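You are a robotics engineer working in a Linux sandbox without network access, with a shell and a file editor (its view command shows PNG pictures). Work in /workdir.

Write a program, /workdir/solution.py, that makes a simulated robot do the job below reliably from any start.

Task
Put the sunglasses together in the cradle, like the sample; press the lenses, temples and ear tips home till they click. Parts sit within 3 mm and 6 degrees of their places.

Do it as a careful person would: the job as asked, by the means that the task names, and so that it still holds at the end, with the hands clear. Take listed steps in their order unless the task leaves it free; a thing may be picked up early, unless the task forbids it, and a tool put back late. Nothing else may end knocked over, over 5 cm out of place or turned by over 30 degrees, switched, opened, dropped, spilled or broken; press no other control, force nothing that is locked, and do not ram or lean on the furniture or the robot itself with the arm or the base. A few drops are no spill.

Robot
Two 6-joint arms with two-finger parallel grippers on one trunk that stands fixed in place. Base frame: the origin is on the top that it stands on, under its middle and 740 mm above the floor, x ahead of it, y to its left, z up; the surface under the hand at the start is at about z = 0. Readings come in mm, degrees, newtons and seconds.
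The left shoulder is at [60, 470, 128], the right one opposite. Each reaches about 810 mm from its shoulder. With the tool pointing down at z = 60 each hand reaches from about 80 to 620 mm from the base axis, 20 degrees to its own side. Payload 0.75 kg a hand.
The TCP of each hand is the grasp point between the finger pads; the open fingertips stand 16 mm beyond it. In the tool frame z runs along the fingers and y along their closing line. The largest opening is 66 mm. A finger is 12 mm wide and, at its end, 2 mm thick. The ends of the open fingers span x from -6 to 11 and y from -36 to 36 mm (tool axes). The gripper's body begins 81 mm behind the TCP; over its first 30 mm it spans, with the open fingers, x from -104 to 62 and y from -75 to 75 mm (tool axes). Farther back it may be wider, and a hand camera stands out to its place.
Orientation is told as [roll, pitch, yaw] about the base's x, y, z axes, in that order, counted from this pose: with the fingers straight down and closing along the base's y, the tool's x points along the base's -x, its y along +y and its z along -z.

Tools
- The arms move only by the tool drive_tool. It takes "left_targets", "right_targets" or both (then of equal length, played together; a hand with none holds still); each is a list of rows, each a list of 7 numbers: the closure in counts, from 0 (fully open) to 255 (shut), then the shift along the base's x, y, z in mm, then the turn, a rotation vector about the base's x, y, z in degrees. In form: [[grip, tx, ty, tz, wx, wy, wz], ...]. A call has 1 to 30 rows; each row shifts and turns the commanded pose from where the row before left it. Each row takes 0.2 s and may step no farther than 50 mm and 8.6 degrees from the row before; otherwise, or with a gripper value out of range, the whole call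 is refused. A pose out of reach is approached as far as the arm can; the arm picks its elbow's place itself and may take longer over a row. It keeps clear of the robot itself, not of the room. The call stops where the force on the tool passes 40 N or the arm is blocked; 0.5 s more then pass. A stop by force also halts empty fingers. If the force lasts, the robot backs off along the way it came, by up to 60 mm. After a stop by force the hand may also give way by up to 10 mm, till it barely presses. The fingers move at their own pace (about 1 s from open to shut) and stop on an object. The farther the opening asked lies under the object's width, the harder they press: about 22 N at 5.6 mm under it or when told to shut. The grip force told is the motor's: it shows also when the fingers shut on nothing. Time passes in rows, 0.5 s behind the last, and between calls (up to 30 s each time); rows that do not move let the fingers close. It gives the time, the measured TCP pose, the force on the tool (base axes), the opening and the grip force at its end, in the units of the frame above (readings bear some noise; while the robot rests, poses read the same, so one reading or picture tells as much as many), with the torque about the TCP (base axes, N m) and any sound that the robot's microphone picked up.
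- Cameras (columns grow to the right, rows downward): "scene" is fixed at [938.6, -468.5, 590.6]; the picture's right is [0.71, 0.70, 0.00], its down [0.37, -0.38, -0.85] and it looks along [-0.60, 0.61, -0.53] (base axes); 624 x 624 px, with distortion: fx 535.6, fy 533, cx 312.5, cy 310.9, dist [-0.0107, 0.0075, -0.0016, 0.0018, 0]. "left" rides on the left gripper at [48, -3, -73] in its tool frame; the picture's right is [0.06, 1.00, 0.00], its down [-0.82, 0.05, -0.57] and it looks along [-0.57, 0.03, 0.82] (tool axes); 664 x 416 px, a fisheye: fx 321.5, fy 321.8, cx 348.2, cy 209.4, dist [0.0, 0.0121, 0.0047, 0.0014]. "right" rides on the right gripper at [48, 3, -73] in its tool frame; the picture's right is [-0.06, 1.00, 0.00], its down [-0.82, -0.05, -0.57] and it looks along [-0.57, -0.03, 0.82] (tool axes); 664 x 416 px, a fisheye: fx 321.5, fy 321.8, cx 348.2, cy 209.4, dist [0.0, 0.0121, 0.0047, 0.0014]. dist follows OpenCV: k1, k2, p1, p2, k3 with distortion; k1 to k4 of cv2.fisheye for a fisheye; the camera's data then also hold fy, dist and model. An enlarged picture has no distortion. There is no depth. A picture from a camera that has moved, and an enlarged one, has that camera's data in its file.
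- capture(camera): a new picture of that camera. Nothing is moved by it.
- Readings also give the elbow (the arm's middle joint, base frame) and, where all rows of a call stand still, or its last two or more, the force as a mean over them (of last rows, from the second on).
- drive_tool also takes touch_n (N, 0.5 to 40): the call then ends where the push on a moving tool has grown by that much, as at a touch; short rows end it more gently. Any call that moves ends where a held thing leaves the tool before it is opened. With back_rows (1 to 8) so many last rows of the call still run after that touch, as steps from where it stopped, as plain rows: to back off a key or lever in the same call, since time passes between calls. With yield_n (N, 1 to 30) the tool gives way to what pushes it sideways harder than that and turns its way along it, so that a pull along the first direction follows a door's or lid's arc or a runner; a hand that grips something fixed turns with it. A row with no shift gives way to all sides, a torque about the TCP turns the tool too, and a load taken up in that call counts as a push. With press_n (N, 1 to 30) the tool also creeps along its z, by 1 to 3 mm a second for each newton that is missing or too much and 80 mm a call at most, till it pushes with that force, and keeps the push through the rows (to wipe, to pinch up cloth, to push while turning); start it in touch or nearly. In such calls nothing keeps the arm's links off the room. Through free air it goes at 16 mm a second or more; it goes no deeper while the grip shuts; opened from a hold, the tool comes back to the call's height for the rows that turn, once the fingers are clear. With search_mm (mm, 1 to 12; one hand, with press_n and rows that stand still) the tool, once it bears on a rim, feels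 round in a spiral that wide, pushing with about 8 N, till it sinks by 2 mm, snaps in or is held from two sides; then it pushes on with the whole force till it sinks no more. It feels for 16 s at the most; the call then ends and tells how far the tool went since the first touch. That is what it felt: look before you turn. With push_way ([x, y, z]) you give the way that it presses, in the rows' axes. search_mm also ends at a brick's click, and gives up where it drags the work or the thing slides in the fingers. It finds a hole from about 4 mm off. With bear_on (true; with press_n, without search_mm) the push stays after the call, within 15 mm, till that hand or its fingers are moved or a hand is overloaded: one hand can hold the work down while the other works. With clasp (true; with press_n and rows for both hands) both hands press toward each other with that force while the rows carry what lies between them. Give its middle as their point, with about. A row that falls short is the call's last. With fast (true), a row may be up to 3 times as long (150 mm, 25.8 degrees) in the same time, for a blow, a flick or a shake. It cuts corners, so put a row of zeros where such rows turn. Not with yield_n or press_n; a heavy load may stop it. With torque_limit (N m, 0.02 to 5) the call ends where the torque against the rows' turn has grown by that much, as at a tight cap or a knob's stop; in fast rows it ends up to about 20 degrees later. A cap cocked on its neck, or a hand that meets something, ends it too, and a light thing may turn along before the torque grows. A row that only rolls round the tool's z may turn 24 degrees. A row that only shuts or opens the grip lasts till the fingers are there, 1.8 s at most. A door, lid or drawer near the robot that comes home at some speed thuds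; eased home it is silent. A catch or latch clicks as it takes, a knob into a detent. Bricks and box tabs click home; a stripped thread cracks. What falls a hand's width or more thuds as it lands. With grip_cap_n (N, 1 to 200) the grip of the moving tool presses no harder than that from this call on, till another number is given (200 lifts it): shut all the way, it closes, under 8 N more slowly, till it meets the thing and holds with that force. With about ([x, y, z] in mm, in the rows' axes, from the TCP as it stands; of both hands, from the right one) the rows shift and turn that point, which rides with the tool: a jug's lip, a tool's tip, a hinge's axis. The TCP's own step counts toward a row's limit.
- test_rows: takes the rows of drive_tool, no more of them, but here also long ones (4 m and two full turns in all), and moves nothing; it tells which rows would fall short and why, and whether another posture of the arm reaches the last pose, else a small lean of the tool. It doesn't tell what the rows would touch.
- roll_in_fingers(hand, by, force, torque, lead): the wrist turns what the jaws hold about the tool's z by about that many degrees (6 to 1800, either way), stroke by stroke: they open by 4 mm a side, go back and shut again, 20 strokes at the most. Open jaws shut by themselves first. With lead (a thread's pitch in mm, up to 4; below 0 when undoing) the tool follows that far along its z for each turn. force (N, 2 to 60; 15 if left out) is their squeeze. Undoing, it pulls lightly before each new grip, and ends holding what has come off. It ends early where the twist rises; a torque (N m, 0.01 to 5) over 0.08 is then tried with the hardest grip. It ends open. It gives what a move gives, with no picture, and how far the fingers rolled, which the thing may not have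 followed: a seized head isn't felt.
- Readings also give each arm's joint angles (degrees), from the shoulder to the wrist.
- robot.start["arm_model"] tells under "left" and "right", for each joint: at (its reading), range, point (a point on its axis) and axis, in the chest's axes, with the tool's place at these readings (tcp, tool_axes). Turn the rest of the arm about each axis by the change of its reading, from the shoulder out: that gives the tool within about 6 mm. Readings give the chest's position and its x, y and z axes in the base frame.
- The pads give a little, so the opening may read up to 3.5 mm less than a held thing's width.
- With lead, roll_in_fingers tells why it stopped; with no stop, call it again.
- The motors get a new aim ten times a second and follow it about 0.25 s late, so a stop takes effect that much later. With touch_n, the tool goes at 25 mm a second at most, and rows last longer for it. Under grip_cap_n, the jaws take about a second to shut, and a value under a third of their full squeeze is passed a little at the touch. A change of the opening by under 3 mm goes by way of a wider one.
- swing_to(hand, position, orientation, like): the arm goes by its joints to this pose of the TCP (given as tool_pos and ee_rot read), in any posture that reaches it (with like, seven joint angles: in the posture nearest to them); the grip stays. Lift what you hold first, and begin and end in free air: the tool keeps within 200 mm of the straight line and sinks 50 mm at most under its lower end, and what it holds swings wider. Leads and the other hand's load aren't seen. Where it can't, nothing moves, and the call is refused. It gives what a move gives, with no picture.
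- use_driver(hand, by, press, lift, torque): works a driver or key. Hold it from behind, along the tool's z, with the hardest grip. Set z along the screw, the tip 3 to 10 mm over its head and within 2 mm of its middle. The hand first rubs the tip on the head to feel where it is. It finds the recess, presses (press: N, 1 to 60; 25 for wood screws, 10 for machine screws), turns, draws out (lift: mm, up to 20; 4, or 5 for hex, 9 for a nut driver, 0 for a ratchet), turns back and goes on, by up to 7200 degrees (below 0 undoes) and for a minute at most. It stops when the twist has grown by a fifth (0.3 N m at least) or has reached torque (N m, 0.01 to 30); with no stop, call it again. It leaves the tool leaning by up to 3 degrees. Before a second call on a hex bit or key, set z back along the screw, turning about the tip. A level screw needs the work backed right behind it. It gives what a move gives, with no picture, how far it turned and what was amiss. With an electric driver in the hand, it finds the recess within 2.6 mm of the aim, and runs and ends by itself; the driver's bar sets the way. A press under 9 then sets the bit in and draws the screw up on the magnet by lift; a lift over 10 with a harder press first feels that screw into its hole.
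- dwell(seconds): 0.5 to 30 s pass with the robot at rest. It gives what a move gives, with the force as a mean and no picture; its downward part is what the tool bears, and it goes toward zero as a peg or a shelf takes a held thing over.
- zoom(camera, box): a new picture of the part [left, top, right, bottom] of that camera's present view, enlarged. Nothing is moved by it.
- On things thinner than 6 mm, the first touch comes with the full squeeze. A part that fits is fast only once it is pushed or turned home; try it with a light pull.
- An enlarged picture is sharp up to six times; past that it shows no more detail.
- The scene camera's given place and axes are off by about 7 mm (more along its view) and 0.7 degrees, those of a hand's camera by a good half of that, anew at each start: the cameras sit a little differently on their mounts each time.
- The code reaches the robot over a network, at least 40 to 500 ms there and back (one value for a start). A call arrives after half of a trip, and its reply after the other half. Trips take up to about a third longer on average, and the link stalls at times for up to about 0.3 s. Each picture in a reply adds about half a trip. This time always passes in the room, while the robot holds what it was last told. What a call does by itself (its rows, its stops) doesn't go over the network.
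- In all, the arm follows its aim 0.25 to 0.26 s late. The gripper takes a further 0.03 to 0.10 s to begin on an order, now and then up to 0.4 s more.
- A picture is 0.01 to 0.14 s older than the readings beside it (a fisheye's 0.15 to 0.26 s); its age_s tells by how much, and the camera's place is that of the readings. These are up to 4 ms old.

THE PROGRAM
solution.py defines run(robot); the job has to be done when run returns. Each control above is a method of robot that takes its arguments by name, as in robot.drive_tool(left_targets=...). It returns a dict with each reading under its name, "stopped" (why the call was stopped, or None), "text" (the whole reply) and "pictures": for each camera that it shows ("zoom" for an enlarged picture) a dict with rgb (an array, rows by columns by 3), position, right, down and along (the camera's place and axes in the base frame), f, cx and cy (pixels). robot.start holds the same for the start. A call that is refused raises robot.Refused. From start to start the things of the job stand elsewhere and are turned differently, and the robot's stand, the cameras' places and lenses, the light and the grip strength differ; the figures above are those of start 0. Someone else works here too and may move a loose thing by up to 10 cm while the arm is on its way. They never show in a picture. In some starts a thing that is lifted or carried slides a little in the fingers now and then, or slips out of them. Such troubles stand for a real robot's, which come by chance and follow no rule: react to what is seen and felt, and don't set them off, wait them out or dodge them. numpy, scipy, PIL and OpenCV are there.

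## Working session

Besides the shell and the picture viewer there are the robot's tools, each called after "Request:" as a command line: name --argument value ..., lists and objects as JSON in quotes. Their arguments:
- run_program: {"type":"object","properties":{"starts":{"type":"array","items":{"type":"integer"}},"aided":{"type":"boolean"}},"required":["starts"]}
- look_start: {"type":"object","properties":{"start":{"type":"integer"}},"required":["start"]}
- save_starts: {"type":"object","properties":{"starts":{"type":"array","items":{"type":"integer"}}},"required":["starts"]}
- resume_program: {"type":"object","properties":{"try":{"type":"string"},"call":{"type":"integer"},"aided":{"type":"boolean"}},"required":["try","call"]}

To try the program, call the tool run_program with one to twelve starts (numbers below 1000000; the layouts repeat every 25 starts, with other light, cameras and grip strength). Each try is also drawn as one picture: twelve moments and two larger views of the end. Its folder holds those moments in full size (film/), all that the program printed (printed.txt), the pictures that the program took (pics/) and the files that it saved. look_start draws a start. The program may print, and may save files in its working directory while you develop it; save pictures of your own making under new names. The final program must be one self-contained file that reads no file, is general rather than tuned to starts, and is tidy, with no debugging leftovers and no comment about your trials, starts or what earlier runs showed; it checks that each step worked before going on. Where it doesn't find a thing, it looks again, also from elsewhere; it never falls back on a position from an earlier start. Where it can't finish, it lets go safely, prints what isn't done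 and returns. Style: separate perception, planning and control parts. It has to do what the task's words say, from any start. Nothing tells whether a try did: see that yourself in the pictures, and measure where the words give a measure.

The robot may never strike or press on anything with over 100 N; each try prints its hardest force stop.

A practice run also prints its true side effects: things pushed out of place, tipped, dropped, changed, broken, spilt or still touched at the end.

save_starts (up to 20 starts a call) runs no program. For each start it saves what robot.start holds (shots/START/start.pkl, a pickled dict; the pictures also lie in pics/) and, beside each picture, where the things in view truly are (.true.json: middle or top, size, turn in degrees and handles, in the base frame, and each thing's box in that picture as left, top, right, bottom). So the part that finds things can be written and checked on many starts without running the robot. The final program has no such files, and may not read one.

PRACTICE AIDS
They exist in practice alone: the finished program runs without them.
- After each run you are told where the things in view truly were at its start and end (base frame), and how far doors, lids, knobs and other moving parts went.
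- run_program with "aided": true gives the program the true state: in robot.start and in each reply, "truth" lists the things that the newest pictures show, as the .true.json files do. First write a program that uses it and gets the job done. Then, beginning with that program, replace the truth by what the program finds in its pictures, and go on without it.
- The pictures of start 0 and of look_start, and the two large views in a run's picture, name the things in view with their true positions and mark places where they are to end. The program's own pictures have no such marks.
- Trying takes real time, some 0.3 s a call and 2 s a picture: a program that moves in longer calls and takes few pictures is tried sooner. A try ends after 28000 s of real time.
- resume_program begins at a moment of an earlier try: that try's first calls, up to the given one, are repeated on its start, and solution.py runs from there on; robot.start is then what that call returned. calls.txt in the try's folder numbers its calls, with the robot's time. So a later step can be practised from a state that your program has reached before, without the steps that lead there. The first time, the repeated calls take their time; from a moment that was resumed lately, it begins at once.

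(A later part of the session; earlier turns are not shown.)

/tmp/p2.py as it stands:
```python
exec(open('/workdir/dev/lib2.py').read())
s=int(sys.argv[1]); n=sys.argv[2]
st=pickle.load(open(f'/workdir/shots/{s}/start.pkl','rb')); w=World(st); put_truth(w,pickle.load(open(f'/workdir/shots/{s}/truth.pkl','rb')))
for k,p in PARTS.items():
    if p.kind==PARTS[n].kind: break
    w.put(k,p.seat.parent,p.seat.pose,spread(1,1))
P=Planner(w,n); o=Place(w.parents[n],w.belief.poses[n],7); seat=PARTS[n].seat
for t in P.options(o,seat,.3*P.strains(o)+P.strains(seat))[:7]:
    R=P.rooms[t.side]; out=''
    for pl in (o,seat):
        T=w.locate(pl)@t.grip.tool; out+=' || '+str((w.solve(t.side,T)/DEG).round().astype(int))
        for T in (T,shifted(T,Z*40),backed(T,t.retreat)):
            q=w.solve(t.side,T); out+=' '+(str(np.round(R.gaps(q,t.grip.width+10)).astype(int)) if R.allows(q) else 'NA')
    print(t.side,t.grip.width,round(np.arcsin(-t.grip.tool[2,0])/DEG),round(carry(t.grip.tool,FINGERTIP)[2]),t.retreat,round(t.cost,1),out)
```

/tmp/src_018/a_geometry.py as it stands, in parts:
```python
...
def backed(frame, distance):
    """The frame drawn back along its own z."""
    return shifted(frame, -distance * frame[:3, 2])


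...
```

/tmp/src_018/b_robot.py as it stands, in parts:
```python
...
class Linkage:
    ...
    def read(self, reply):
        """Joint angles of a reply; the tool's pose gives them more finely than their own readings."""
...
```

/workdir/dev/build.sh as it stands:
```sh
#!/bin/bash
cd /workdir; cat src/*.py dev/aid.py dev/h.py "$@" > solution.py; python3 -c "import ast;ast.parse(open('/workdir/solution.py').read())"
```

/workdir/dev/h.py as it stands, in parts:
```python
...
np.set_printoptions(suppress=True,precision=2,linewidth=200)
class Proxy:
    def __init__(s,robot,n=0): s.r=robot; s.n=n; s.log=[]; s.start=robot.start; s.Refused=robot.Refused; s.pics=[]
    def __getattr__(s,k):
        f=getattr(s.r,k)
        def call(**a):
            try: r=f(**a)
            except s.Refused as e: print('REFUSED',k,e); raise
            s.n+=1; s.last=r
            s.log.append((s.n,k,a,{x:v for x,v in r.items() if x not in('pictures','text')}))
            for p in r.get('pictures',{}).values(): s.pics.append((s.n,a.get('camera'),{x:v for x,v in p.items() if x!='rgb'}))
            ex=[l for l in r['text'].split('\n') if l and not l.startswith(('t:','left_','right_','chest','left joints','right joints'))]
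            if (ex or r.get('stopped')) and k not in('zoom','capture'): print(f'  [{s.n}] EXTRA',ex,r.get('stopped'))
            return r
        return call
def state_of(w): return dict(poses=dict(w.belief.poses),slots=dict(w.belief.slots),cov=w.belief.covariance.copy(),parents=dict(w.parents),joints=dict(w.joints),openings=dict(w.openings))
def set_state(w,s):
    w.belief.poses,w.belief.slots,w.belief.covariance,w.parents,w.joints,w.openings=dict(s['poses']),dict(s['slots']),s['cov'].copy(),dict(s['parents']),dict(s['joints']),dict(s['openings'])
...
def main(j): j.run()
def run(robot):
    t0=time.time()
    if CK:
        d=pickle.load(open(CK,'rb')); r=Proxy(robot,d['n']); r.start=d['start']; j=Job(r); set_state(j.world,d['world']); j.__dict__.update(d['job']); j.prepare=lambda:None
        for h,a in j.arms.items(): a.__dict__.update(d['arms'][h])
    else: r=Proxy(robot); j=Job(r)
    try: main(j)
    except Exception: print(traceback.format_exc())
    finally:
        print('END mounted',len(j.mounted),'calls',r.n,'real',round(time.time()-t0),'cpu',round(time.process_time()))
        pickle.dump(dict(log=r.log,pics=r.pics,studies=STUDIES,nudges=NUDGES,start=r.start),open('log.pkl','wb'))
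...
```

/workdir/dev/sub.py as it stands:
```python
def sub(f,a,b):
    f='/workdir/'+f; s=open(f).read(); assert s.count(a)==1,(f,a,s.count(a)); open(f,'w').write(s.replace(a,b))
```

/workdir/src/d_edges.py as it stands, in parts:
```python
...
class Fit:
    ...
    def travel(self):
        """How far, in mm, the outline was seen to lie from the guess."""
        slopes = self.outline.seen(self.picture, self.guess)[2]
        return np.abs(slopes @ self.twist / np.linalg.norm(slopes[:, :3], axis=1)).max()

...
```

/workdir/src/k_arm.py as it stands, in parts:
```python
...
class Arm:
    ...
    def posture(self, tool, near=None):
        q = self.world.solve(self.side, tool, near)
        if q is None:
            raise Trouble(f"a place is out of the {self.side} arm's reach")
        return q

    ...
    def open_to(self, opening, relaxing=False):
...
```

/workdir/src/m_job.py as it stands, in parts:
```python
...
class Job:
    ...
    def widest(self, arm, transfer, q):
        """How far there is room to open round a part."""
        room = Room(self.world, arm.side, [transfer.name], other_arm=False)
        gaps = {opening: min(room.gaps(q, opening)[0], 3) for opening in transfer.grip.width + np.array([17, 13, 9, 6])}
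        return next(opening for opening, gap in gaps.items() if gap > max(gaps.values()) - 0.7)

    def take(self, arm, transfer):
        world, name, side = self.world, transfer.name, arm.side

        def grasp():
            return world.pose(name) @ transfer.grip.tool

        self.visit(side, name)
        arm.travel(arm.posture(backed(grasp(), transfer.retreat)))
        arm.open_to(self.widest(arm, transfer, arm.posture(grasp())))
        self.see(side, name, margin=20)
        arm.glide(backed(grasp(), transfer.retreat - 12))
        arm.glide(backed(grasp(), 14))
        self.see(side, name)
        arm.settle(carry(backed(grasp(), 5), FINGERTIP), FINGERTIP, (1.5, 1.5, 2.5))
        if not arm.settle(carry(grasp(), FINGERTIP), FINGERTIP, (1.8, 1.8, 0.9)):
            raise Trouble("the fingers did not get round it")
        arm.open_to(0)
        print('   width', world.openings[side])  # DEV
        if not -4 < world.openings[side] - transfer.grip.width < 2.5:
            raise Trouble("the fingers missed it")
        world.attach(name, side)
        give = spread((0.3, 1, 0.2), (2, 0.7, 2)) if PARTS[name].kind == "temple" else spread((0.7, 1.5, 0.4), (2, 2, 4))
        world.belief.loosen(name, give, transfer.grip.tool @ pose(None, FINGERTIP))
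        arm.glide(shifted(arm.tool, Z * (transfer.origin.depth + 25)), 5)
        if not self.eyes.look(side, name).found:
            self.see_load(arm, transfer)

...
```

```bash
cd /workdir; python3 - <<'E'
exec(open('/workdir/dev/sub.py').read())
sub('src/m_job.py','''        arm.travel(arm.posture(backed(grasp(), transfer.retreat)))
        arm.open_to(self.widest(arm, transfer, arm.posture(grasp())))
''','''        arm.open_to(self.widest(arm, transfer, arm.posture(grasp())))
        arm.travel(arm.posture(backed(grasp(), transfer.retreat)))
''')
E
cp /tmp/p1.py dev/p1.py; cp /tmp/p2.py dev/p2.py; export OMP_NUM_THREADS=1; (python3 dev/p1.py $(seq 0 11) > /tmp/a1 2>&1 &  python3 dev/p1.py $(seq 12 24) > /tmp/a2 2>&1; wait); cat /tmp/a1 /tmp/a2
```

```text
 0 |Fr w17  15 0.9|Lr w37  -0 0.4>Ll w37  -4 0.9|Rr w37  24 2.1|Rl w 6  10 0.6|Ll w 6  -0 0.4|Rl w10  12 0.6|Ll w10  12 0.6|6.7
 1 |Fr w17  -0 0.9|Lr w37  -4 0.9|Rr w37 -16 1.7|Rl w12 -10 2.0|Ll w 6  -0 0.3|Rl w10  24 0.9|Ll w10  -0 0.4|2.1
 2 |Fr w17  -0 0.6|Rr w37  -4 1.0|Lr w37  -4 0.7|Ll w 6  20 1.4|Rl w 6  -0 0.3|Ll w10  24 0.9|Rl w10  -0 0.5|1.2
 3 |Fl w17   7 0.6|Lr w37   4 0.9|Rr w37  -0 0.7|Rl w 6  -0 0.7|Ll w 6  -0 0.4|Rl w10  -0 0.7|Ll w10  -0 0.5|1.5
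 4 |Fr w17  -0 0.4|Rr w37   8 1.0|Lr w37  -0 0.8|Rl w 6  10 0.6|Ll w 6  -0 0.3|Rl w10  12 0.5|Ll w10  12 0.5|1.5
 5 |Fr w17  -0 0.5|Lr w37   8 1.1|Rr w37   4 0.8|Ll w 6 -40 2.6|Rl w 6  20 1.0|Ll w10  48 2.1|Rl w10  36 0.9|3.5
 6 |Fl w17  -0 0.4|Ll w37  -4 0.9|Rl w37 -20 2.3|Rr w11  20 3.5|Lr w 6  -0 0.4|Rr w10 -24 1.3|Lr w10  -0 0.5|4.2
 7 |Fl w17  -0 0.6|Lr w37  -0 0.5>Ll w37   4 0.9|Rr w37  -0 0.5>Rl w37  12 1.4|Rl w12 -20 3.2|Ll w 6  -0 0.3|Rl w10  36 1.7|Ll w10  -0 0.5|16.6
 8 |Fr w17  15 1.0|Lr w37 -20 2.6|Rr w37  -8 1.5|Rl w11 -40 5.0|Ll w 6  20 1.1|Ll w10  24 1.1|  -------------  |5.8
 9 |Fl w17  -0 0.4|Ll w37  -4 0.9|Rl w37 -20 2.3|Rr w 6  30 1.8|Lr w 6  -0 0.3|Rr w10  36 1.1|Lr w10  -0 0.5|2.2
10 |Fr w17  -0 0.3>Fl w17  -0 0.4|Lr w37  -0 0.4>Ll w37  -4 0.9|Rr w37  -0 0.4>Rl w37  -4 0.8|Ll w 6  10 0.6|Rl w 6  -0 0.4|Ll w10  12 0.6|Rl w10  -0 0.5|30.5
11 |Fr w13  12 2.0|Lr w50  12 2.7|Rr w50  12 2.4|Ll w11 -40 4.5|Rl w 6  20 1.1|Ll w10  48 2.6|Rl w10  24 1.0|11.2
12 |Fr w17   7 1.0|Lr w37  -4 1.1|Rr w37   4 0.8|Ll w 6  10 0.8|Rl w 6  10 0.5|Ll w10  24 0.7|Rl w10  12 0.5|1.6
13 |Fr w17  15 0.8|Rr w37   4 0.9|Lr w37  -0 0.7|Rl w 6  40 1.7|Ll w 6  30 1.0|Rl w10  48 1.9|Ll w10  36 1.2|1.0
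14 |Fr w17  -0 0.3|Rr w37  -0 0.7|Lr w37  -4 0.7|Ll w 6  20 0.8|Rl w 6  20 0.6|Ll w10  24 0.8|Rl w10  24 0.8|1.1
15 |Fr w17  -0 0.5|Rr w37  -0 0.8|Lr w37  -4 0.7|Rl w 6  20 0.9|Ll w 6  10 0.4|Rl w10  24 0.8|Ll w10  -0 0.5|1.4
16 |Fr w17  15 1.1|Rr w50  20 2.9|Lr w37  12 1.6|Rl w 6  30 1.3|Ll w 6  -0 0.4|Rl w10  24 0.9|Ll w10  12 0.5|6.5
17 |Fl w17  -0 0.4|Ll w37  -4 0.9|Rl w37  -8 1.1|Rr w 6  30 2.8|Lr w 6  -0 0.4|Rr w10  36 1.6|Lr w10  -0 0.5|3.8
18 |Fr w17  15 0.9|Lr w37  -8 1.1|Rr w37  -4 0.8|Rl w 6  -0 1.1|Ll w 6  -0 0.4|Rl w10  -0 0.6|Ll w10  -0 0.4|1.9
19 |Fr w17  -0 0.5|Lr w37  -0 0.8|Rr w37  -0 0.7|Ll w 6  20 0.7|Rl w 6  10 0.5|Ll w10  24 0.7|Rl w10  24 0.7|1.2
20 |Fr w17  -0 0.4|Rr w37  12 2.0|Lr w37   4 0.9|Ll w 6  10 0.7|Rl w 6  10 1.2|Ll w10  12 0.8|Rl w10  -0 0.6|2.1
21 |Fr w17  -0 0.5|Rr w37  12 1.4|Lr w37   4 0.8|Rl w 6  50 2.0|Ll w 6  20 0.8|Rl w10  36 1.3|Ll w10  24 1.0|0.9
22 |Fr w17   7 1.2|Rr w37 -16 1.5>Rl w37  -4 1.0|Lr w37  -0 0.7|Ll w 6  10 0.9|Rl w 6  10 0.8|Ll w10  24 0.9|Rl w10  12 0.6|4.9
23 |Fl w17   7 0.9|Rl w37 -16 1.3>Rr w37  -4 1.0|Ll w37 -12 1.4|Lr w 6  10 0.9|Rr w12 -10 2.6|Lr w10  -0 0.6|Rr w10 -12 1.2|5.7
24 |Fr w17  -0 0.5|Rr w37 -16 1.3>Rr w37  -0 1.3|Lr w37  -0 0.8|Ll w 6  10 0.7|Rl w 6  20 1.4|Ll w10  12 0.7|Rl w10  12 0.6|6.6
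```

```bash
cd /workdir; python3 - <<'E'
exec(open('/workdir/dev/sub.py').read())
sub('dev/h.py','''class Proxy:''','''_print=print; LOGF=[]
def print(*a):
    s=' '.join(map(str,a))
    if not LOGF: LOGF.append(open('log.txt','w'))
    LOGF[0].write(s+'\\n'); LOGF[0].flush()
    if not s.startswith((' ','CHECKPOINT','TRANSFER')) or ('EXTRA' in s and "['heard: snap']" not in s): _print(s[:260] if 'Traceback' not in s else s[-700:])
class Proxy:''')
sub('dev/h.py',"len(j.mounted),'calls'","len(j.mounted),'clicks',j.world.clicks,'calls'")
sub('dev/h.py',"openings=dict(w.openings))","openings=dict(w.openings),clicks=w.clicks)")
sub('dev/h.py',"set_state(j.world,d['world']);","set_state(j.world,d['world']); j.world.clicks=d['world'].get('clicks',0);")
E
dev/build.sh
```

```text
(no output)
```

Request:
run_program --starts '[0,1,2,3,5,6,7,9,10,11,13,14]'

```text
start 0: the program ran to its end; ended at 71 s after 58 calls; force stops 0; side effects: none; picture: runs/020_start0/film.png
truly, at the start (base frame, mm): frame cradle middle [418.0, 111.0, 11.0], turned -135.0 degrees; sunglasses frame middle [240.0, -226.0, 20.0], turned -94.0 degrees; left tinted lens middle [354.0, -172.0, 19.0], turned 116.0 degrees; right tinted lens middle [392.0, -252.0, 19.0], turned 116.0 degrees; left temple middle [333.0, 305.0, 62.0], turned 87.0 degrees; right temple middle [337.0, 383.0, 62.0], turned 87.0 degrees; ear tip middle [425.0, 299.0, 41.0], turned 87.0 degrees; ear tip middle [430.0, 379.0, 41.0], turned 87.0 degrees; job tray middle [380.0, 342.0, 14.0], turned 87.0 degrees; mounted sample middle [93.0, 150.0, 90.0], turned 97.0 degrees; job tray middle [333.0, -232.0, 8.0], turned 116.0 degrees
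truly, at the end (base frame, mm): frame cradle middle [418.0, 111.0, 11.0], turned -135.0 degrees; sunglasses frame middle [240.0, -226.0, 20.0], turned -94.0 degrees; left tinted lens middle [354.0, -172.0, 19.0], turned 116.0 degrees; right tinted lens middle [392.0, -252.0, 19.0], turned 116.0 degrees; left temple middle [333.0, 305.0, 62.0], turned 87.0 degrees; right temple middle [337.0, 383.0, 62.0], turned 87.0 degrees; ear tip middle [425.0, 299.0, 41.0], turned 87.0 degrees; ear tip middle [430.0, 379.0, 41.0], turned 87.0 degrees; job tray middle [333.0, -232.0, 8.0], turned 116.0 degrees; job tray middle [380.0, 342.0, 14.0], turned 87.0 degrees; mounted sample middle [93.0, 150.0, 90.0], turned 97.0 degrees
Traceback (most recent call last):
  File "solution.py", line 1875, in run
    try: main(j)
         ~~~~^^^
  File "solution.py", line 1868, in main
    def main(j): j.run()
                 ~~~~~^^
  File "solution.py", line 1508, in run
    self.mount(name)
    ~~~~~~~~~~^^^^^^
  File "solution.py", line 1863, in mount_
    def mount_(j,name): save(j,name); return _mount(j,name)
                        ~~~~^^^^^^^^
  File "solution.py", line 1861, in save
    print('CHECKPOINT',name,j.robot.n,'t',j.robot.log and [l[3]['t'] for l in j.robot.log if 't' in l[3]][-1])
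                            ^^^^^^^
AttributeError: 'Job' object has no attribute 'robot'

END mounted 0 clicks 0 calls 58 real 114 cpu 5

start 1: the program ran to its end; ended at 80 s after 63 calls; force stops 0; side effects: none; picture: runs/020_start1/film.png
truly, at the start (base frame, mm): frame cradle middle [177.0, 9.0, 11.0], turned -57.0 degrees; sunglasses frame middle [-46.0, -279.0, 17.0], turned -14.0 degrees; left tinted lens middle [82.0, -241.0, 19.0], turned 88.0 degrees; right tinted lens middle [79.0, -330.0, 19.0], turned 88.0 degrees; left temple middle [5.0, 255.0, 62.0], turned 65.0 degrees; right temple middle [39.0, 326.0, 62.0], turned 65.0 degrees; ear tip middle [88.0, 215.0, 41.0], turned 65.0 degrees; ear tip middle [123.0, 288.0, 41.0], turned 65.0 degrees; job tray middle [63.0, 271.0, 14.0], turned 65.0 degrees; job tray middle [36.0, -284.0, 8.0], turned 88.0 degrees
truly, at the end (base frame, mm): frame cradle middle [177.0, 9.0, 11.0], turned -57.0 degrees; sunglasses frame middle [-46.0, -279.0, 17.0], turned -14.0 degrees; left tinted lens middle [82.0, -241.0, 19.0], turned 88.0 degrees; right tinted lens middle [79.0, -330.0, 19.0], turned 88.0 degrees; left temple middle [5.0, 255.0, 62.0], turned 65.0 degrees; right temple middle [39.0, 326.0, 62.0], turned 65.0 degrees; ear tip middle [88.0, 215.0, 41.0], turned 65.0 degrees; ear tip middle [123.0, 288.0, 41.0], turned 65.0 degrees; job tray middle [36.0, -284.0, 8.0], turned 88.0 degrees; job tray middle [63.0, 271.0, 14.0], turned 65.0 degrees; mounted sample middle [-205.0, 21.0, 90.0], turned 100.0 degrees
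Traceback (most recent call last):
  File "solution.py", line 1875, in run
    try: main(j)
         ~~~~^^^
  File "solution.py", line 1868, in main
    def main(j): j.run()
                 ~~~~~^^
  File "solution.py", line 1508, in run
    self.mount(name)
    ~~~~~~~~~~^^^^^^
  File "solution.py", line 1863, in mount_
    def mount_(j,name): save(j,name); return _mount(j,name)
                        ~~~~^^^^^^^^
  File "solution.py", line 1861, in save
    print('CHECKPOINT',name,j.robot.n,'t',j.robot.log and [l[3]['t'] for l in j.robot.log if 't' in l[3]][-1])
                            ^^^^^^^
AttributeError: 'Job' object has no attribute 'robot'

END mounted 0 clicks 0 calls 63 real 128 cpu 6

start 2: the program ran to its end; ended at 100 s after 83 calls; force stops 0; side effects: none; picture: runs/020_start2/film.png
truly, at the start (base frame, mm): frame cradle middle [188.0, -43.0, 11.0], turned 81.0 degrees; sunglasses frame middle [-38.0, -263.0, 20.0], turned -157.0 degrees; left tinted lens middle [91.0, -226.0, 19.0], turned 86.0 degrees; right tinted lens middle [84.0, -314.0, 19.0], turned 86.0 degrees; left temple middle [106.0, 184.0, 62.0], turned 91.0 degrees; right temple middle [105.0, 262.0, 62.0], turned 91.0 degrees; ear tip middle [198.0, 185.0, 41.0], turned 91.0 degrees; ear tip middle [197.0, 265.0, 41.0], turned 91.0 degrees; job tray middle [150.0, 224.0, 14.0], turned 91.0 degrees; job tray middle [43.0, -266.0, 8.0], turned 86.0 degrees
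truly, at the end (base frame, mm): frame cradle middle [188.0, -43.0, 11.0], turned 81.0 degrees; sunglasses frame middle [-38.0, -263.0, 20.0], turned -157.0 degrees; left tinted lens middle [91.0, -226.0, 19.0], turned 86.0 degrees; right tinted lens middle [84.0, -314.0, 19.0], turned 86.0 degrees; left temple middle [106.0, 184.0, 62.0], turned 91.0 degrees; right temple middle [105.0, 262.0, 62.0], turned 91.0 degrees; ear tip middle [198.0, 185.0, 41.0], turned 91.0 degrees; ear tip middle [197.0, 265.0, 41.0], turned 91.0 degrees; job tray middle [43.0, -266.0, 8.0], turned 86.0 degrees; job tray middle [150.0, 224.0, 14.0], turned 91.0 degrees; mounted sample middle [-197.0, 84.0, 90.0], turned 83.0 degrees
Traceback (most recent call last):
  File "solution.py", line 1875, in run
    try: main(j)
         ~~~~^^^
  File "solution.py", line 1868, in main
    def main(j): j.run()
                 ~~~~~^^
  File "solution.py", line 1508, in run
    self.mount(name)
    ~~~~~~~~~~^^^^^^
  File "solution.py", line 1863, in mount_
    def mount_(j,name): save(j,name); return _mount(j,name)
                        ~~~~^^^^^^^^
  File "solution.py", line 1861, in save
    print('CHECKPOINT',name,j.robot.n,'t',j.robot.log and [l[3]['t'] for l in j.robot.log if 't' in l[3]][-1])
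                            ^^^^^^^
AttributeError: 'Job' object has no attribute 'robot'

END mounted 0 clicks 0 calls 83 real 149 cpu 6

start 3: the program ran to its end; ended at 106 s after 74 calls; force stops 0; side effects: none; picture: runs/020_start3/film.png
truly, at the start (base frame, mm): frame cradle middle [212.0, 35.0, 11.0], turned -88.0 degrees; sunglasses frame middle [397.0, -5.0, 7.0], turned 111.0 degrees; left tinted lens middle [319.0, -178.0, 19.0], turned 104.0 degrees; right tinted lens middle [340.0, -264.0, 19.0], turned 104.0 degrees; left temple middle [239.0, 302.0, 62.0], turned 73.0 degrees; right temple middle [262.0, 377.0, 62.0], turned 73.0 degrees; ear tip middle [327.0, 274.0, 41.0], turned 73.0 degrees; ear tip middle [350.0, 351.0, 41.0], turned 73.0 degrees; job tray middle [294.0, 326.0, 14.0], turned 73.0 degrees; job tray middle [286.0, -231.0, 8.0], turned 104.0 degrees; mounted sample middle [56.0, 162.0, 90.0], turned 102.0 degrees
truly, at the end (base frame, mm): frame cradle middle [212.0, 35.0, 11.0], turned -88.0 degrees; sunglasses frame middle [397.0, -5.0, 7.0], turned 111.0 degrees; left tinted lens middle [319.0, -178.0, 19.0], turned 104.0 degrees; right tinted lens middle [340.0, -264.0, 19.0], turned 104.0 degrees; left temple middle [239.0, 302.0, 62.0], turned 73.0 degrees; right temple middle [262.0, 377.0, 62.0], turned 73.0 degrees; ear tip middle [327.0, 274.0, 41.0], turned 73.0 degrees; ear tip middle [350.0, 351.0, 41.0], turned 73.0 degrees; job tray middle [286.0, -231.0, 8.0], turned 104.0 degrees; job tray middle [294.0, 326.0, 14.0], turned 73.0 degrees; mounted sample middle [56.0, 162.0, 90.0], turned 102.0 degrees
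Traceback (most recent call last):
  File "solution.py", line 1875, in run
    try: main(j)
         ~~~~^^^
  File "solution.py", line 1868, in main
    def main(j): j.run()
                 ~~~~~^^
  File "solution.py", line 1508, in run
    self.mount(name)
    ~~~~~~~~~~^^^^^^
  File "solution.py", line 1863, in mount_
    def mount_(j,name): save(j,name); return _mount(j,name)
                        ~~~~^^^^^^^^
  File "solution.py", line 1861, in save
    print('CHECKPOINT',name,j.robot.n,'t',j.robot.log and [l[3]['t'] for l in j.robot.log if 't' in l[3]][-1])
                            ^^^^^^^
AttributeError: 'Job' object has no attribute 'robot'

END mounted 0 clicks 0 calls 74 real 157 cpu 8

start 5: the program ran to its end; ended at 60 s after 58 calls; force stops 0; side effects: none; picture: runs/020_start5/film.png
truly, at the start (base frame, mm): frame cradle middle [427.0, -57.0, 11.0], turned -170.0 degrees; sunglasses frame middle [224.0, -402.0, 18.0], turned 69.0 degrees; left tinted lens middle [352.0, -257.0, 19.0], turned 102.0 degrees; right tinted lens middle [370.0, -344.0, 19.0], turned 102.0 degrees; left temple middle [325.0, 181.0, 62.0], turned 80.0 degrees; right temple middle [338.0, 258.0, 62.0], turned 80.0 degrees; ear tip middle [415.0, 164.0, 41.0], turned 80.0 degrees; ear tip middle [429.0, 243.0, 41.0], turned 80.0 degrees; job tray middle [376.0, 212.0, 14.0], turned 80.0 degrees; job tray middle [317.0, -309.0, 8.0], turned 102.0 degrees; mounted sample middle [63.0, -175.0, 90.0], turned 117.0 degrees
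truly, at the end (base frame, mm): frame cradle middle [427.0, -57.0, 11.0], turned -170.0 degrees; sunglasses frame middle [224.0, -402.0, 18.0], turned 69.0 degrees; left tinted lens middle [352.0, -257.0, 19.0], turned 102.0 degrees; right tinted lens middle [370.0, -344.0, 19.0], turned 102.0 degrees; left temple middle [325.0, 181.0, 62.0], turned 80.0 degrees; right temple middle [338.0, 258.0, 62.0], turned 80.0 degrees; ear tip middle [415.0, 164.0, 41.0], turned 80.0 degrees; ear tip middle [429.0, 243.0, 41.0], turned 80.0 degrees; mounted sample middle [63.0, -175.0, 90.0], turned 117.0 degrees; job tray middle [376.0, 212.0, 14.0], turned 80.0 degrees; face cloth middle [192.0, 708.0, 19.0], its own corners [[146.0, 809.0, 3.0], [139.0, 672.0, 6.0], [229.0, 580.0, 3.0], [269.0, 760.0, 4.0]], 32% lying open; job tray middle [317.0, -309.0, 8.0], turned 102.0 degrees
Traceback (most recent call last):
  File "solution.py", line 1875, in run
    try: main(j)
         ~~~~^^^
  File "solution.py", line 1868, in main
    def main(j): j.run()
                 ~~~~~^^
  File "solution.py", line 1508, in run
    self.mount(name)
    ~~~~~~~~~~^^^^^^
  File "solution.py", line 1863, in mount_
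    def mount_(j,name): save(j,name); return _mount(j,name)
                        ~~~~^^^^^^^^
  File "solution.py", line 1861, in save
    print('CHECKPOINT',name,j.robot.n,'t',j.robot.log and [l[3]['t'] for l in j.robot.log if 't' in l[3]][-1])
                            ^^^^^^^
AttributeError: 'Job' object has no attribute 'robot'

END mounted 0 clicks 0 calls 58 real 112 cpu 5

start 6: the program ran to its end; ended at 71 s after 67 calls; force stops 0; side effects: none; picture: runs/020_start6/film.png
truly, at the start (base frame, mm): frame cradle middle [191.0, 71.0, 11.0], turned 76.0 degrees; sunglasses frame middle [212.0, 249.0, 17.0], turned -168.0 degrees; left tinted lens middle [90.0, 265.0, 19.0], turned -90.0 degrees; right tinted lens middle [90.0, 354.0, 19.0], turned -90.0 degrees; left temple middle [141.0, -206.0, 62.0], turned -75.0 degrees; right temple middle [162.0, -281.0, 62.0], turned -75.0 degrees; ear tip middle [52.0, -229.0, 41.0], turned -75.0 degrees; ear tip middle [73.0, -306.0, 41.0], turned -75.0 degrees; mounted sample middle [395.0, -73.0, 90.0], turned -105.0 degrees; job tray middle [135.0, 309.0, 8.0], turned -90.0 degrees; job tray middle [108.0, -255.0, 14.0], turned -75.0 degrees
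truly, at the end (base frame, mm): frame cradle middle [191.0, 71.0, 11.0], turned 76.0 degrees; sunglasses frame middle [212.0, 249.0, 17.0], turned -168.0 degrees; left tinted lens middle [90.0, 265.0, 19.0], turned -90.0 degrees; right tinted lens middle [90.0, 354.0, 19.0], turned -90.0 degrees; left temple middle [141.0, -206.0, 62.0], turned -75.0 degrees; right temple middle [162.0, -281.0, 62.0], turned -75.0 degrees; ear tip middle [52.0, -229.0, 41.0], turned -75.0 degrees; ear tip middle [73.0, -306.0, 41.0], turned -75.0 degrees; mounted sample middle [395.0, -73.0, 90.0], turned -105.0 degrees; job tray middle [135.0, 309.0, 8.0], turned -90.0 degrees; job tray middle [108.0, -255.0, 14.0], turned -75.0 degrees
Traceback (most recent call last):
  File "solution.py", line 1875, in run
    try: main(j)
         ~~~~^^^
  File "solution.py", line 1868, in main
    def main(j): j.run()
                 ~~~~~^^
  File "solution.py", line 1508, in run
    self.mount(name)
    ~~~~~~~~~~^^^^^^
  File "solution.py", line 1863, in mount_
    def mount_(j,name): save(j,name); return _mount(j,name)
                        ~~~~^^^^^^^^
  File "solution.py", line 1861, in save
    print('CHECKPOINT',name,j.robot.n,'t',j.robot.log and [l[3]['t'] for l in j.robot.log if 't' in l[3]][-1])
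                            ^^^^^^^
AttributeError: 'Job' object has no attribute 'robot'

END mounted 0 clicks 0 calls 67 real 118 cpu 6

start 7: the program ran to its end; ended at 52 s after 53 calls; force stops 0; side effects: none; picture: runs/020_start7/film.png
truly, at the start (base frame, mm): frame cradle middle [436.0, 48.0, 11.0], turned -60.0 degrees; sunglasses frame middle [264.0, -3.0, 7.0], turned 85.0 degrees; left tinted lens middle [423.0, -291.0, 19.0], turned 78.0 degrees; right tinted lens middle [404.0, -378.0, 19.0], turned 78.0 degrees; left temple middle [380.0, 256.0, 62.0], turned 99.0 degrees; right temple middle [367.0, 334.0, 62.0], turned 99.0 degrees; ear tip middle [471.0, 270.0, 41.0], turned 99.0 degrees; ear tip middle [458.0, 349.0, 41.0], turned 99.0 degrees; job tray middle [418.0, 302.0, 14.0], turned 99.0 degrees; mounted sample middle [131.0, -144.0, 90.0], turned 101.0 degrees; job tray middle [370.0, -325.0, 8.0], turned 78.0 degrees
truly, at the end (base frame, mm): frame cradle middle [436.0, 48.0, 11.0], turned -60.0 degrees; sunglasses frame middle [264.0, -3.0, 7.0], turned 85.0 degrees; left tinted lens middle [423.0, -291.0, 19.0], turned 78.0 degrees; right tinted lens middle [404.0, -378.0, 19.0], turned 78.0 degrees; left temple middle [380.0, 256.0, 62.0], turned 99.0 degrees; right temple middle [367.0, 334.0, 62.0], turned 99.0 degrees; ear tip middle [471.0, 270.0, 41.0], turned 99.0 degrees; ear tip middle [458.0, 349.0, 41.0], turned 99.0 degrees; mounted sample middle [131.0, -144.0, 90.0], turned 101.0 degrees; job tray middle [418.0, 302.0, 14.0], turned 99.0 degrees; job tray middle [370.0, -325.0, 8.0], turned 78.0 degrees; face cloth middle [242.0, 758.0, 19.0], its own corners [[196.0, 859.0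, 3.0], [189.0, 722.0, 6.0], [279.0, 630.0, 3.0], [319.0, 810.0, 4.0]], 32% lying open
Traceback (most recent call last):
  File "solution.py", line 1875, in run
    try: main(j)
         ~~~~^^^
  File "solution.py", line 1868, in main
    def main(j): j.run()
                 ~~~~~^^
  File "solution.py", line 1508, in run
    self.mount(name)
    ~~~~~~~~~~^^^^^^
  File "solution.py", line 1863, in mount_
    def mount_(j,name): save(j,name); return _mount(j,name)
                        ~~~~^^^^^^^^
  File "solution.py", line 1861, in save
    print('CHECKPOINT',name,j.robot.n,'t',j.robot.log and [l[3]['t'] for l in j.robot.log if 't' in l[3]][-1])
                            ^^^^^^^
AttributeError: 'Job' object has no attribute 'robot'

END mounted 0 clicks 0 calls 53 real 100 cpu 4

start 9: the program ran to its end; ended at 69 s after 65 calls; force stops 0; side effects: none; picture: runs/020_start9/film.png
truly, at the start (base frame, mm): frame cradle middle [238.0, 32.0, 11.0], turned 97.0 degrees; sunglasses frame middle [6.0, 205.0, 13.0], turned 90.0 degrees; left tinted lens middle [86.0, 263.0, 19.0], turned -91.0 degrees; right tinted lens middle [88.0, 351.0, 19.0], turned -91.0 degrees; left temple middle [132.0, -248.0, 62.0], turned -103.0 degrees; right temple middle [114.0, -325.0, 62.0], turned -103.0 degrees; ear tip middle [43.0, -226.0, 41.0], turned -103.0 degrees; ear tip middle [24.0, -304.0, 41.0], turned -103.0 degrees; mounted sample middle [401.0, -38.0, 90.0], turned -72.0 degrees; job tray middle [80.0, -276.0, 14.0], turned -103.0 degrees; job tray middle [132.0, 306.0, 8.0], turned -91.0 degrees
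truly, at the end (base frame, mm): frame cradle middle [238.0, 32.0, 11.0], turned 97.0 degrees; sunglasses frame middle [6.0, 205.0, 13.0], turned 90.0 degrees; left tinted lens middle [86.0, 263.0, 19.0], turned -91.0 degrees; right tinted lens middle [88.0, 351.0, 19.0], turned -91.0 degrees; left temple middle [132.0, -248.0, 62.0], turned -103.0 degrees; right temple middle [114.0, -325.0, 62.0], turned -103.0 degrees; ear tip middle [43.0, -226.0, 41.0], turned -103.0 degrees; ear tip middle [24.0, -304.0, 41.0], turned -103.0 degrees; mounted sample middle [401.0, -38.0, 90.0], turned -72.0 degrees; job tray middle [132.0, 306.0, 8.0], turned -91.0 degrees; job tray middle [80.0, -276.0, 14.0], turned -103.0 degrees
Traceback (most recent call last):
  File "solution.py", line 1875, in run
    try: main(j)
         ~~~~^^^
  File "solution.py", line 1868, in main
    def main(j): j.run()
                 ~~~~~^^
  File "solution.py", line 1508, in run
    self.mount(name)
    ~~~~~~~~~~^^^^^^
  File "solution.py", line 1863, in mount_
    def mount_(j,name): save(j,name); return _mount(j,name)
                        ~~~~^^^^^^^^
  File "solution.py", line 1861, in save
    print('CHECKPOINT',name,j.robot.n,'t',j.robot.log and [l[3]['t'] for l in j.robot.log if 't' in l[3]][-1])
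                            ^^^^^^^
AttributeError: 'Job' object has no attribute 'robot'

END mounted 0 clicks 0 calls 65 real 123 cpu 6

start 10: the program ran to its end; ended at 77 s after 56 calls; force stops 0; side effects: none; picture: runs/020_start10/film.png
truly, at the start (base frame, mm): frame cradle middle [377.0, 142.0, 11.0], turned -177.0 degrees; sunglasses frame middle [230.0, -299.0, 18.0], turned -39.0 degrees; left tinted lens middle [354.0, -194.0, 19.0], turned 98.0 degrees; right tinted lens middle [367.0, -282.0, 19.0], turned 98.0 degrees; left temple middle [262.0, 294.0, 62.0], turned 91.0 degrees; right temple middle [261.0, 373.0, 62.0], turned 91.0 degrees; ear tip middle [354.0, 294.0, 41.0], turned 91.0 degrees; ear tip middle [353.0, 374.0, 41.0], turned 91.0 degrees; job tray middle [307.0, 334.0, 14.0], turned 91.0 degrees; job tray middle [316.0, -244.0, 8.0], turned 98.0 degrees; mounted sample middle [112.0, 154.0, 90.0], turned 93.0 degrees
truly, at the end (base frame, mm): frame cradle middle [377.0, 142.0, 11.0], turned -177.0 degrees; sunglasses frame middle [230.0, -299.0, 18.0], turned -39.0 degrees; left tinted lens middle [354.0, -194.0, 19.0], turned 98.0 degrees; right tinted lens middle [367.0, -282.0, 19.0], turned 98.0 degrees; left temple middle [262.0, 294.0, 62.0], turned 91.0 degrees; right temple middle [261.0, 373.0, 62.0], turned 91.0 degrees; ear tip middle [354.0, 294.0, 41.0], turned 91.0 degrees; ear tip middle [353.0, 374.0, 41.0], turned 91.0 degrees; job tray middle [316.0, -244.0, 8.0], turned 98.0 degrees; job tray middle [307.0, 334.0, 14.0], turned 91.0 degrees; mounted sample middle [112.0, 154.0, 90.0], turned 93.0 degrees
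Traceback (most recent call last):
  File "solution.py", line 1875, in run
    try: main(j)
         ~~~~^^^
  File "solution.py", line 1868, in main
    def main(j): j.run()
                 ~~~~~^^
  File "solution.py", line 1508, in run
    self.mount(name)
    ~~~~~~~~~~^^^^^^
  File "solution.py", line 1863, in mount_
    def mount_(j,name): save(j,name); return _mount(j,name)
                        ~~~~^^^^^^^^
  File "solution.py", line 1861, in save
    print('CHECKPOINT',name,j.robot.n,'t',j.robot.log and [l[3]['t'] for l in j.robot.log if 't' in l[3]][-1])
                            ^^^^^^^
AttributeError: 'Job' object has no attribute 'robot'

END mounted 0 clicks 0 calls 56 real 112 cpu 5

start 11: the program ran to its end; ended at 56 s after 50 calls; force stops 0; side effects: none; picture: runs/020_start11/film.png
truly, at the start (base frame, mm): frame cradle middle [454.0, -22.0, 11.0], turned 146.0 degrees; sunglasses frame middle [363.0, -313.0, 19.0], turned -73.0 degrees; left tinted lens middle [432.0, -337.0, 19.0], turned 104.0 degrees; right tinted lens middle [452.0, -423.0, 19.0], turned 104.0 degrees; left temple middle [352.0, 194.0, 62.0], turned 73.0 degrees; right temple middle [375.0, 269.0, 62.0], turned 73.0 degrees; ear tip middle [440.0, 167.0, 41.0], turned 73.0 degrees; ear tip middle [463.0, 244.0, 41.0], turned 73.0 degrees; job tray middle [399.0, -391.0, 8.0], turned 104.0 degrees; job tray middle [406.0, 219.0, 14.0], turned 73.0 degrees; mounted sample middle [158.0, 61.0, 90.0], turned 124.0 degrees
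truly, at the end (base frame, mm): frame cradle middle [454.0, -22.0, 11.0], turned 146.0 degrees; sunglasses frame middle [363.0, -313.0, 19.0], turned -73.0 degrees; left tinted lens middle [432.0, -337.0, 19.0], turned 104.0 degrees; right tinted lens middle [452.0, -423.0, 19.0], turned 104.0 degrees; left temple middle [352.0, 194.0, 62.0], turned 73.0 degrees; right temple middle [375.0, 269.0, 62.0], turned 73.0 degrees; ear tip middle [440.0, 167.0, 41.0], turned 73.0 degrees; ear tip middle [463.0, 244.0, 41.0], turned 73.0 degrees; job tray middle [399.0, -391.0, 8.0], turned 104.0 degrees; mounted sample middle [158.0, 61.0, 90.0], turned 124.0 degrees; job tray middle [406.0, 219.0, 14.0], turned 73.0 degrees
Traceback (most recent call last):
  File "solution.py", line 1875, in run
    try: main(j)
         ~~~~^^^
  File "solution.py", line 1868, in main
    def main(j): j.run()
                 ~~~~~^^
  File "solution.py", line 1508, in run
    self.mount(name)
    ~~~~~~~~~~^^^^^^
  File "solution.py", line 1863, in mount_
    def mount_(j,name): save(j,name); return _mount(j,name)
                        ~~~~^^^^^^^^
  File "solution.py", line 1861, in save
    print('CHECKPOINT',name,j.robot.n,'t',j.robot.log and [l[3]['t'] for l in j.robot.log if 't' in l[3]][-1])
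                            ^^^^^^^
AttributeError: 'Job' object has no attribute 'robot'

END mounted 0 clicks 0 calls 50 real 91 cpu 5

start 13: the program ran to its end; ended at 63 s after 55 calls; force stops 0; side effects: none; picture: runs/020_start13/film.png
truly, at the start (base frame, mm): frame cradle middle [438.0, -104.0, 11.0], turned 19.0 degrees; sunglasses frame middle [242.0, -322.0, 7.0], turned 63.0 degrees; left tinted lens middle [435.0, -282.0, 19.0], turned 83.0 degrees; right tinted lens middle [424.0, -369.0, 19.0], turned 83.0 degrees; left temple middle [373.0, 244.0, 62.0], turned 92.0 degrees; right temple middle [370.0, 323.0, 62.0], turned 92.0 degrees; ear tip middle [465.0, 247.0, 41.0], turned 92.0 degrees; ear tip middle [462.0, 327.0, 41.0], turned 92.0 degrees; job tray middle [416.0, 285.0, 14.0], turned 92.0 degrees; job tray middle [385.0, -320.0, 8.0], turned 83.0 degrees; mounted sample middle [149.0, 100.0, 90.0], turned 84.0 degrees
truly, at the end (base frame, mm): frame cradle middle [438.0, -104.0, 11.0], turned 19.0 degrees; sunglasses frame middle [242.0, -322.0, 7.0], turned 63.0 degrees; left tinted lens middle [435.0, -282.0, 19.0], turned 83.0 degrees; right tinted lens middle [424.0, -369.0, 19.0], turned 83.0 degrees; left temple middle [373.0, 244.0, 62.0], turned 92.0 degrees; right temple middle [370.0, 323.0, 62.0], turned 92.0 degrees; ear tip middle [465.0, 247.0, 41.0], turned 92.0 degrees; ear tip middle [462.0, 327.0, 41.0], turned 92.0 degrees; job tray middle [385.0, -320.0, 8.0], turned 83.0 degrees; job tray middle [416.0, 285.0, 14.0], turned 92.0 degrees; mounted sample middle [149.0, 100.0, 90.0], turned 84.0 degrees; face cloth middle [242.0, 758.0, 19.0], its own corners [[196.0, 859.0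, 3.0], [189.0, 722.0, 6.0], [279.0, 630.0, 3.0], [319.0, 810.0, 4.0]], 32% lying open
Traceback (most recent call last):
  File "solution.py", line 1875, in run
    try: main(j)
         ~~~~^^^
  File "solution.py", line 1868, in main
    def main(j): j.run()
                 ~~~~~^^
  File "solution.py", line 1508, in run
    self.mount(name)
    ~~~~~~~~~~^^^^^^
  File "solution.py", line 1863, in mount_
    def mount_(j,name): save(j,name); return _mount(j,name)
                        ~~~~^^^^^^^^
  File "solution.py", line 1861, in save
    print('CHECKPOINT',name,j.robot.n,'t',j.robot.log and [l[3]['t'] for l in j.robot.log if 't' in l[3]][-1])
                            ^^^^^^^
AttributeError: 'Job' object has no attribute 'robot'

END mounted 0 clicks 0 calls 55 real 108 cpu 5

start 14: the program ran to its end; ended at 73 s after 55 calls; force stops 0; side effects: none; picture: runs/020_start14/film.png
truly, at the start (base frame, mm): frame cradle middle [301.0, -90.0, 11.0], turned 29.0 degrees; sunglasses frame middle [326.0, -455.0, 16.0], turned 95.0 degrees; left tinted lens middle [372.0, -307.0, 19.0], turned 95.0 degrees; right tinted lens middle [379.0, -396.0, 19.0], turned 95.0 degrees; left temple middle [328.0, 155.0, 62.0], turned 111.0 degrees; right temple middle [299.0, 228.0, 62.0], turned 111.0 degrees; ear tip middle [414.0, 188.0, 41.0], turned 111.0 degrees; ear tip middle [385.0, 263.0, 41.0], turned 111.0 degrees; job tray middle [355.0, 208.0, 14.0], turned 111.0 degrees; job tray middle [331.0, -355.0, 8.0], turned 95.0 degrees; mounted sample middle [79.0, -184.0, 90.0], turned 110.0 degrees
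truly, at the end (base frame, mm): frame cradle middle [301.0, -90.0, 11.0], turned 29.0 degrees; sunglasses frame middle [326.0, -455.0, 16.0], turned 95.0 degrees; left tinted lens middle [372.0, -307.0, 19.0], turned 95.0 degrees; right tinted lens middle [379.0, -396.0, 19.0], turned 95.0 degrees; left temple middle [328.0, 155.0, 62.0], turned 111.0 degrees; right temple middle [299.0, 228.0, 62.0], turned 111.0 degrees; ear tip middle [414.0, 188.0, 41.0], turned 111.0 degrees; ear tip middle [385.0, 263.0, 41.0], turned 111.0 degrees; mounted sample middle [79.0, -184.0, 90.0], turned 110.0 degrees; job tray middle [355.0, 208.0, 14.0], turned 111.0 degrees; face cloth middle [192.0, 708.0, 19.0], its own corners [[146.0, 809.0, 3.0], [139.0, 672.0, 6.0], [229.0, 580.0, 3.0], [269.0, 760.0, 4.0]], 32% lying open; job tray middle [331.0, -355.0, 8.0], turned 95.0 degrees
Traceback (most recent call last):
  File "solution.py", line 1875, in run
    try: main(j)
         ~~~~^^^
  File "solution.py", line 1868, in main
    def main(j): j.run()
                 ~~~~~^^
  File "solution.py", line 1508, in run
    self.mount(name)
    ~~~~~~~~~~^^^^^^
  File "solution.py", line 1863, in mount_
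    def mount_(j,name): save(j,name); return _mount(j,name)
                        ~~~~^^^^^^^^
  File "solution.py", line 1861, in save
    print('CHECKPOINT',name,j.robot.n,'t',j.robot.log and [l[3]['t'] for l in j.robot.log if 't' in l[3]][-1])
                            ^^^^^^^
AttributeError: 'Job' object has no attribute 'robot'

END mounted 0 clicks 0 calls 55 real 117 cpu 5
```

```bash
cd /workdir; python3 - <<'E'
exec(open('/workdir/dev/sub.py').read())
sub('dev/h.py',"    try: main(j)\n","    j.robot=r\n    try: main(j)\n")
E
for s in 2 3 9; do echo == $s; cut -c1-110 runs/020_start$s/log.txt | grep -e confirm -e cradle; done; grep -h "sees cradle" runs/020*/log.txt | awk '{print $5}' | xargs; dev/build.sh
```

```text
== 2
  [4] s confirm sample True score 0.92 0.72 0.36 [-191.   82.   30.] 83 0
  [27] l confirm lens tray False score 0.97 0.00 0.00 0.00 0.00 0.00 0.00 0.00 0.00 0.00 0.00 0.00 0.00 [ 108.
  [29] l confirm temple tray True score 0.95 0.85 0.81 1.00 1.00 [146. 228.  -0.] 89 0
  [31] l confirm cradle False score 0.72 0.00 0.00 [  39. -321.   14.] -108 0
  [36] l confirm frame False score 0.87 0.00 0.00 0.00 0.00 0.00 0.00 [ -48. -252.    5.] 18 0
  [38] l confirm lens tray True score 0.98 0.38 0.35 0.75 0.90 0.00 0.32 0.00 0.19 0.26 0.00 0.22 0.35 [  33. 
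  [40] l confirm cradle True score 1.00 1.00 [184. -41.  14.] 79 0
  [70] r confirm frame True score 0.98 0.93 0.16 [ -13. -286.    8.] -157 3
  [74] l sees cradle 1.00 n301 [-2.66 -3.35  1.12] [-0.1 -0.   0. ] tr 4.40
  [79] l confirm sample True score 0.94 0.68 0.17 [-196.   85.   30.] 83 0
  [83] r sees cradle 1.00 n201 [-11.55 -25.83  -0.02] [-2.9  2.1  1.1] tr 29.30
== 3
  [4] s confirm sample True score 0.92 0.67 0.28 [ 43. 167.  30.] 101 0
  [27] l confirm cradle True score 0.74 0.13 0.99 [203.  40.  14.] -90 0
  [32] l confirm frame True score 0.99 0.21 0.94 [398.  -1.   3.] 109 1
  [37] l confirm lens tray True score 0.97 0.92 0.94 0.30 0.41 [ 276. -229.    0.] 102 0
  [61] r confirm temple tray True score 0.90 0.97 0.95 1.00 1.00 0.49 0.61 0.94 0.95 0.94 0.93 1.00 1.00 [292.
  [65] l sees cradle 1.00 n237 [ 2.72 12.85  1.69] [0.3 0.  0. ] tr 13.23
  [70] l confirm sample True score 0.93 0.54 0.18 [ 58. 163.  30.] 102 0
  [74] r sees cradle 1.00 n254 [ 4.39 -2.1   1.95] [-0.  -0.1 -0.6] tr 4.26
== 9
  [4] s confirm sample True score 0.88 0.69 0.36 [394. -46.  30.] -73 0
  [27] l confirm lens tray False score 0.72 0.00 0.00 0.00 0.00 0.00 0.00 0.00 0.00 0.00 0.00 [ -18. -213.    
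  [32] l confirm lens tray False score 0.74 0.00 0.00 0.00 0.00 0.00 0.00 0.00 0.00 [  57. -291.    0.] -102 0
  [34] l confirm temple tray True score 0.80 0.98 0.69 0.98 0.83 [  54. -248.   -0.] -107 0
  [36] l confirm cradle True score 0.94 1.00 [226.  40.  14.] 93 0
  [41] l confirm lens tray False score 0.76 0.21 0.28 0.08 0.11 [ 528. -264.    0.] -72 0
  [46] l confirm lens tray False score 0.74 0.18 0.26 0.29 0.12 0.17 0.21 [ 579. -255.    0.] -60 0
  [51] l confirm frame True score 0.98 0.96 0.19 0.96 [ -0. 217.   9.] 86 18
  [53] l confirm lens tray True score 0.92 0.95 0.91 0.47 0.40 [128. 308.   0.] -95 0
  [56] l sees cradle 1.00 n283 [-9.34 -4.49  0.86] [ 0.2 -0.2 -0.1] tr 10.42
  [60] r sees cradle 1.00 n199 [11.77 13.11  5.05] [ 1.5 -1.8  4.3] tr 21.25
  [65] r confirm sample True score 0.83 0.73 0.24 [399. -42.  30.] -72 0
1.00 1.00 1.00 1.00 1.00 0.97 0.98 1.00 1.00 1.00 1.00 1.00 1.00 1.00 1.00 1.00 1.00 1.00 0.99 1.00 1.00
```

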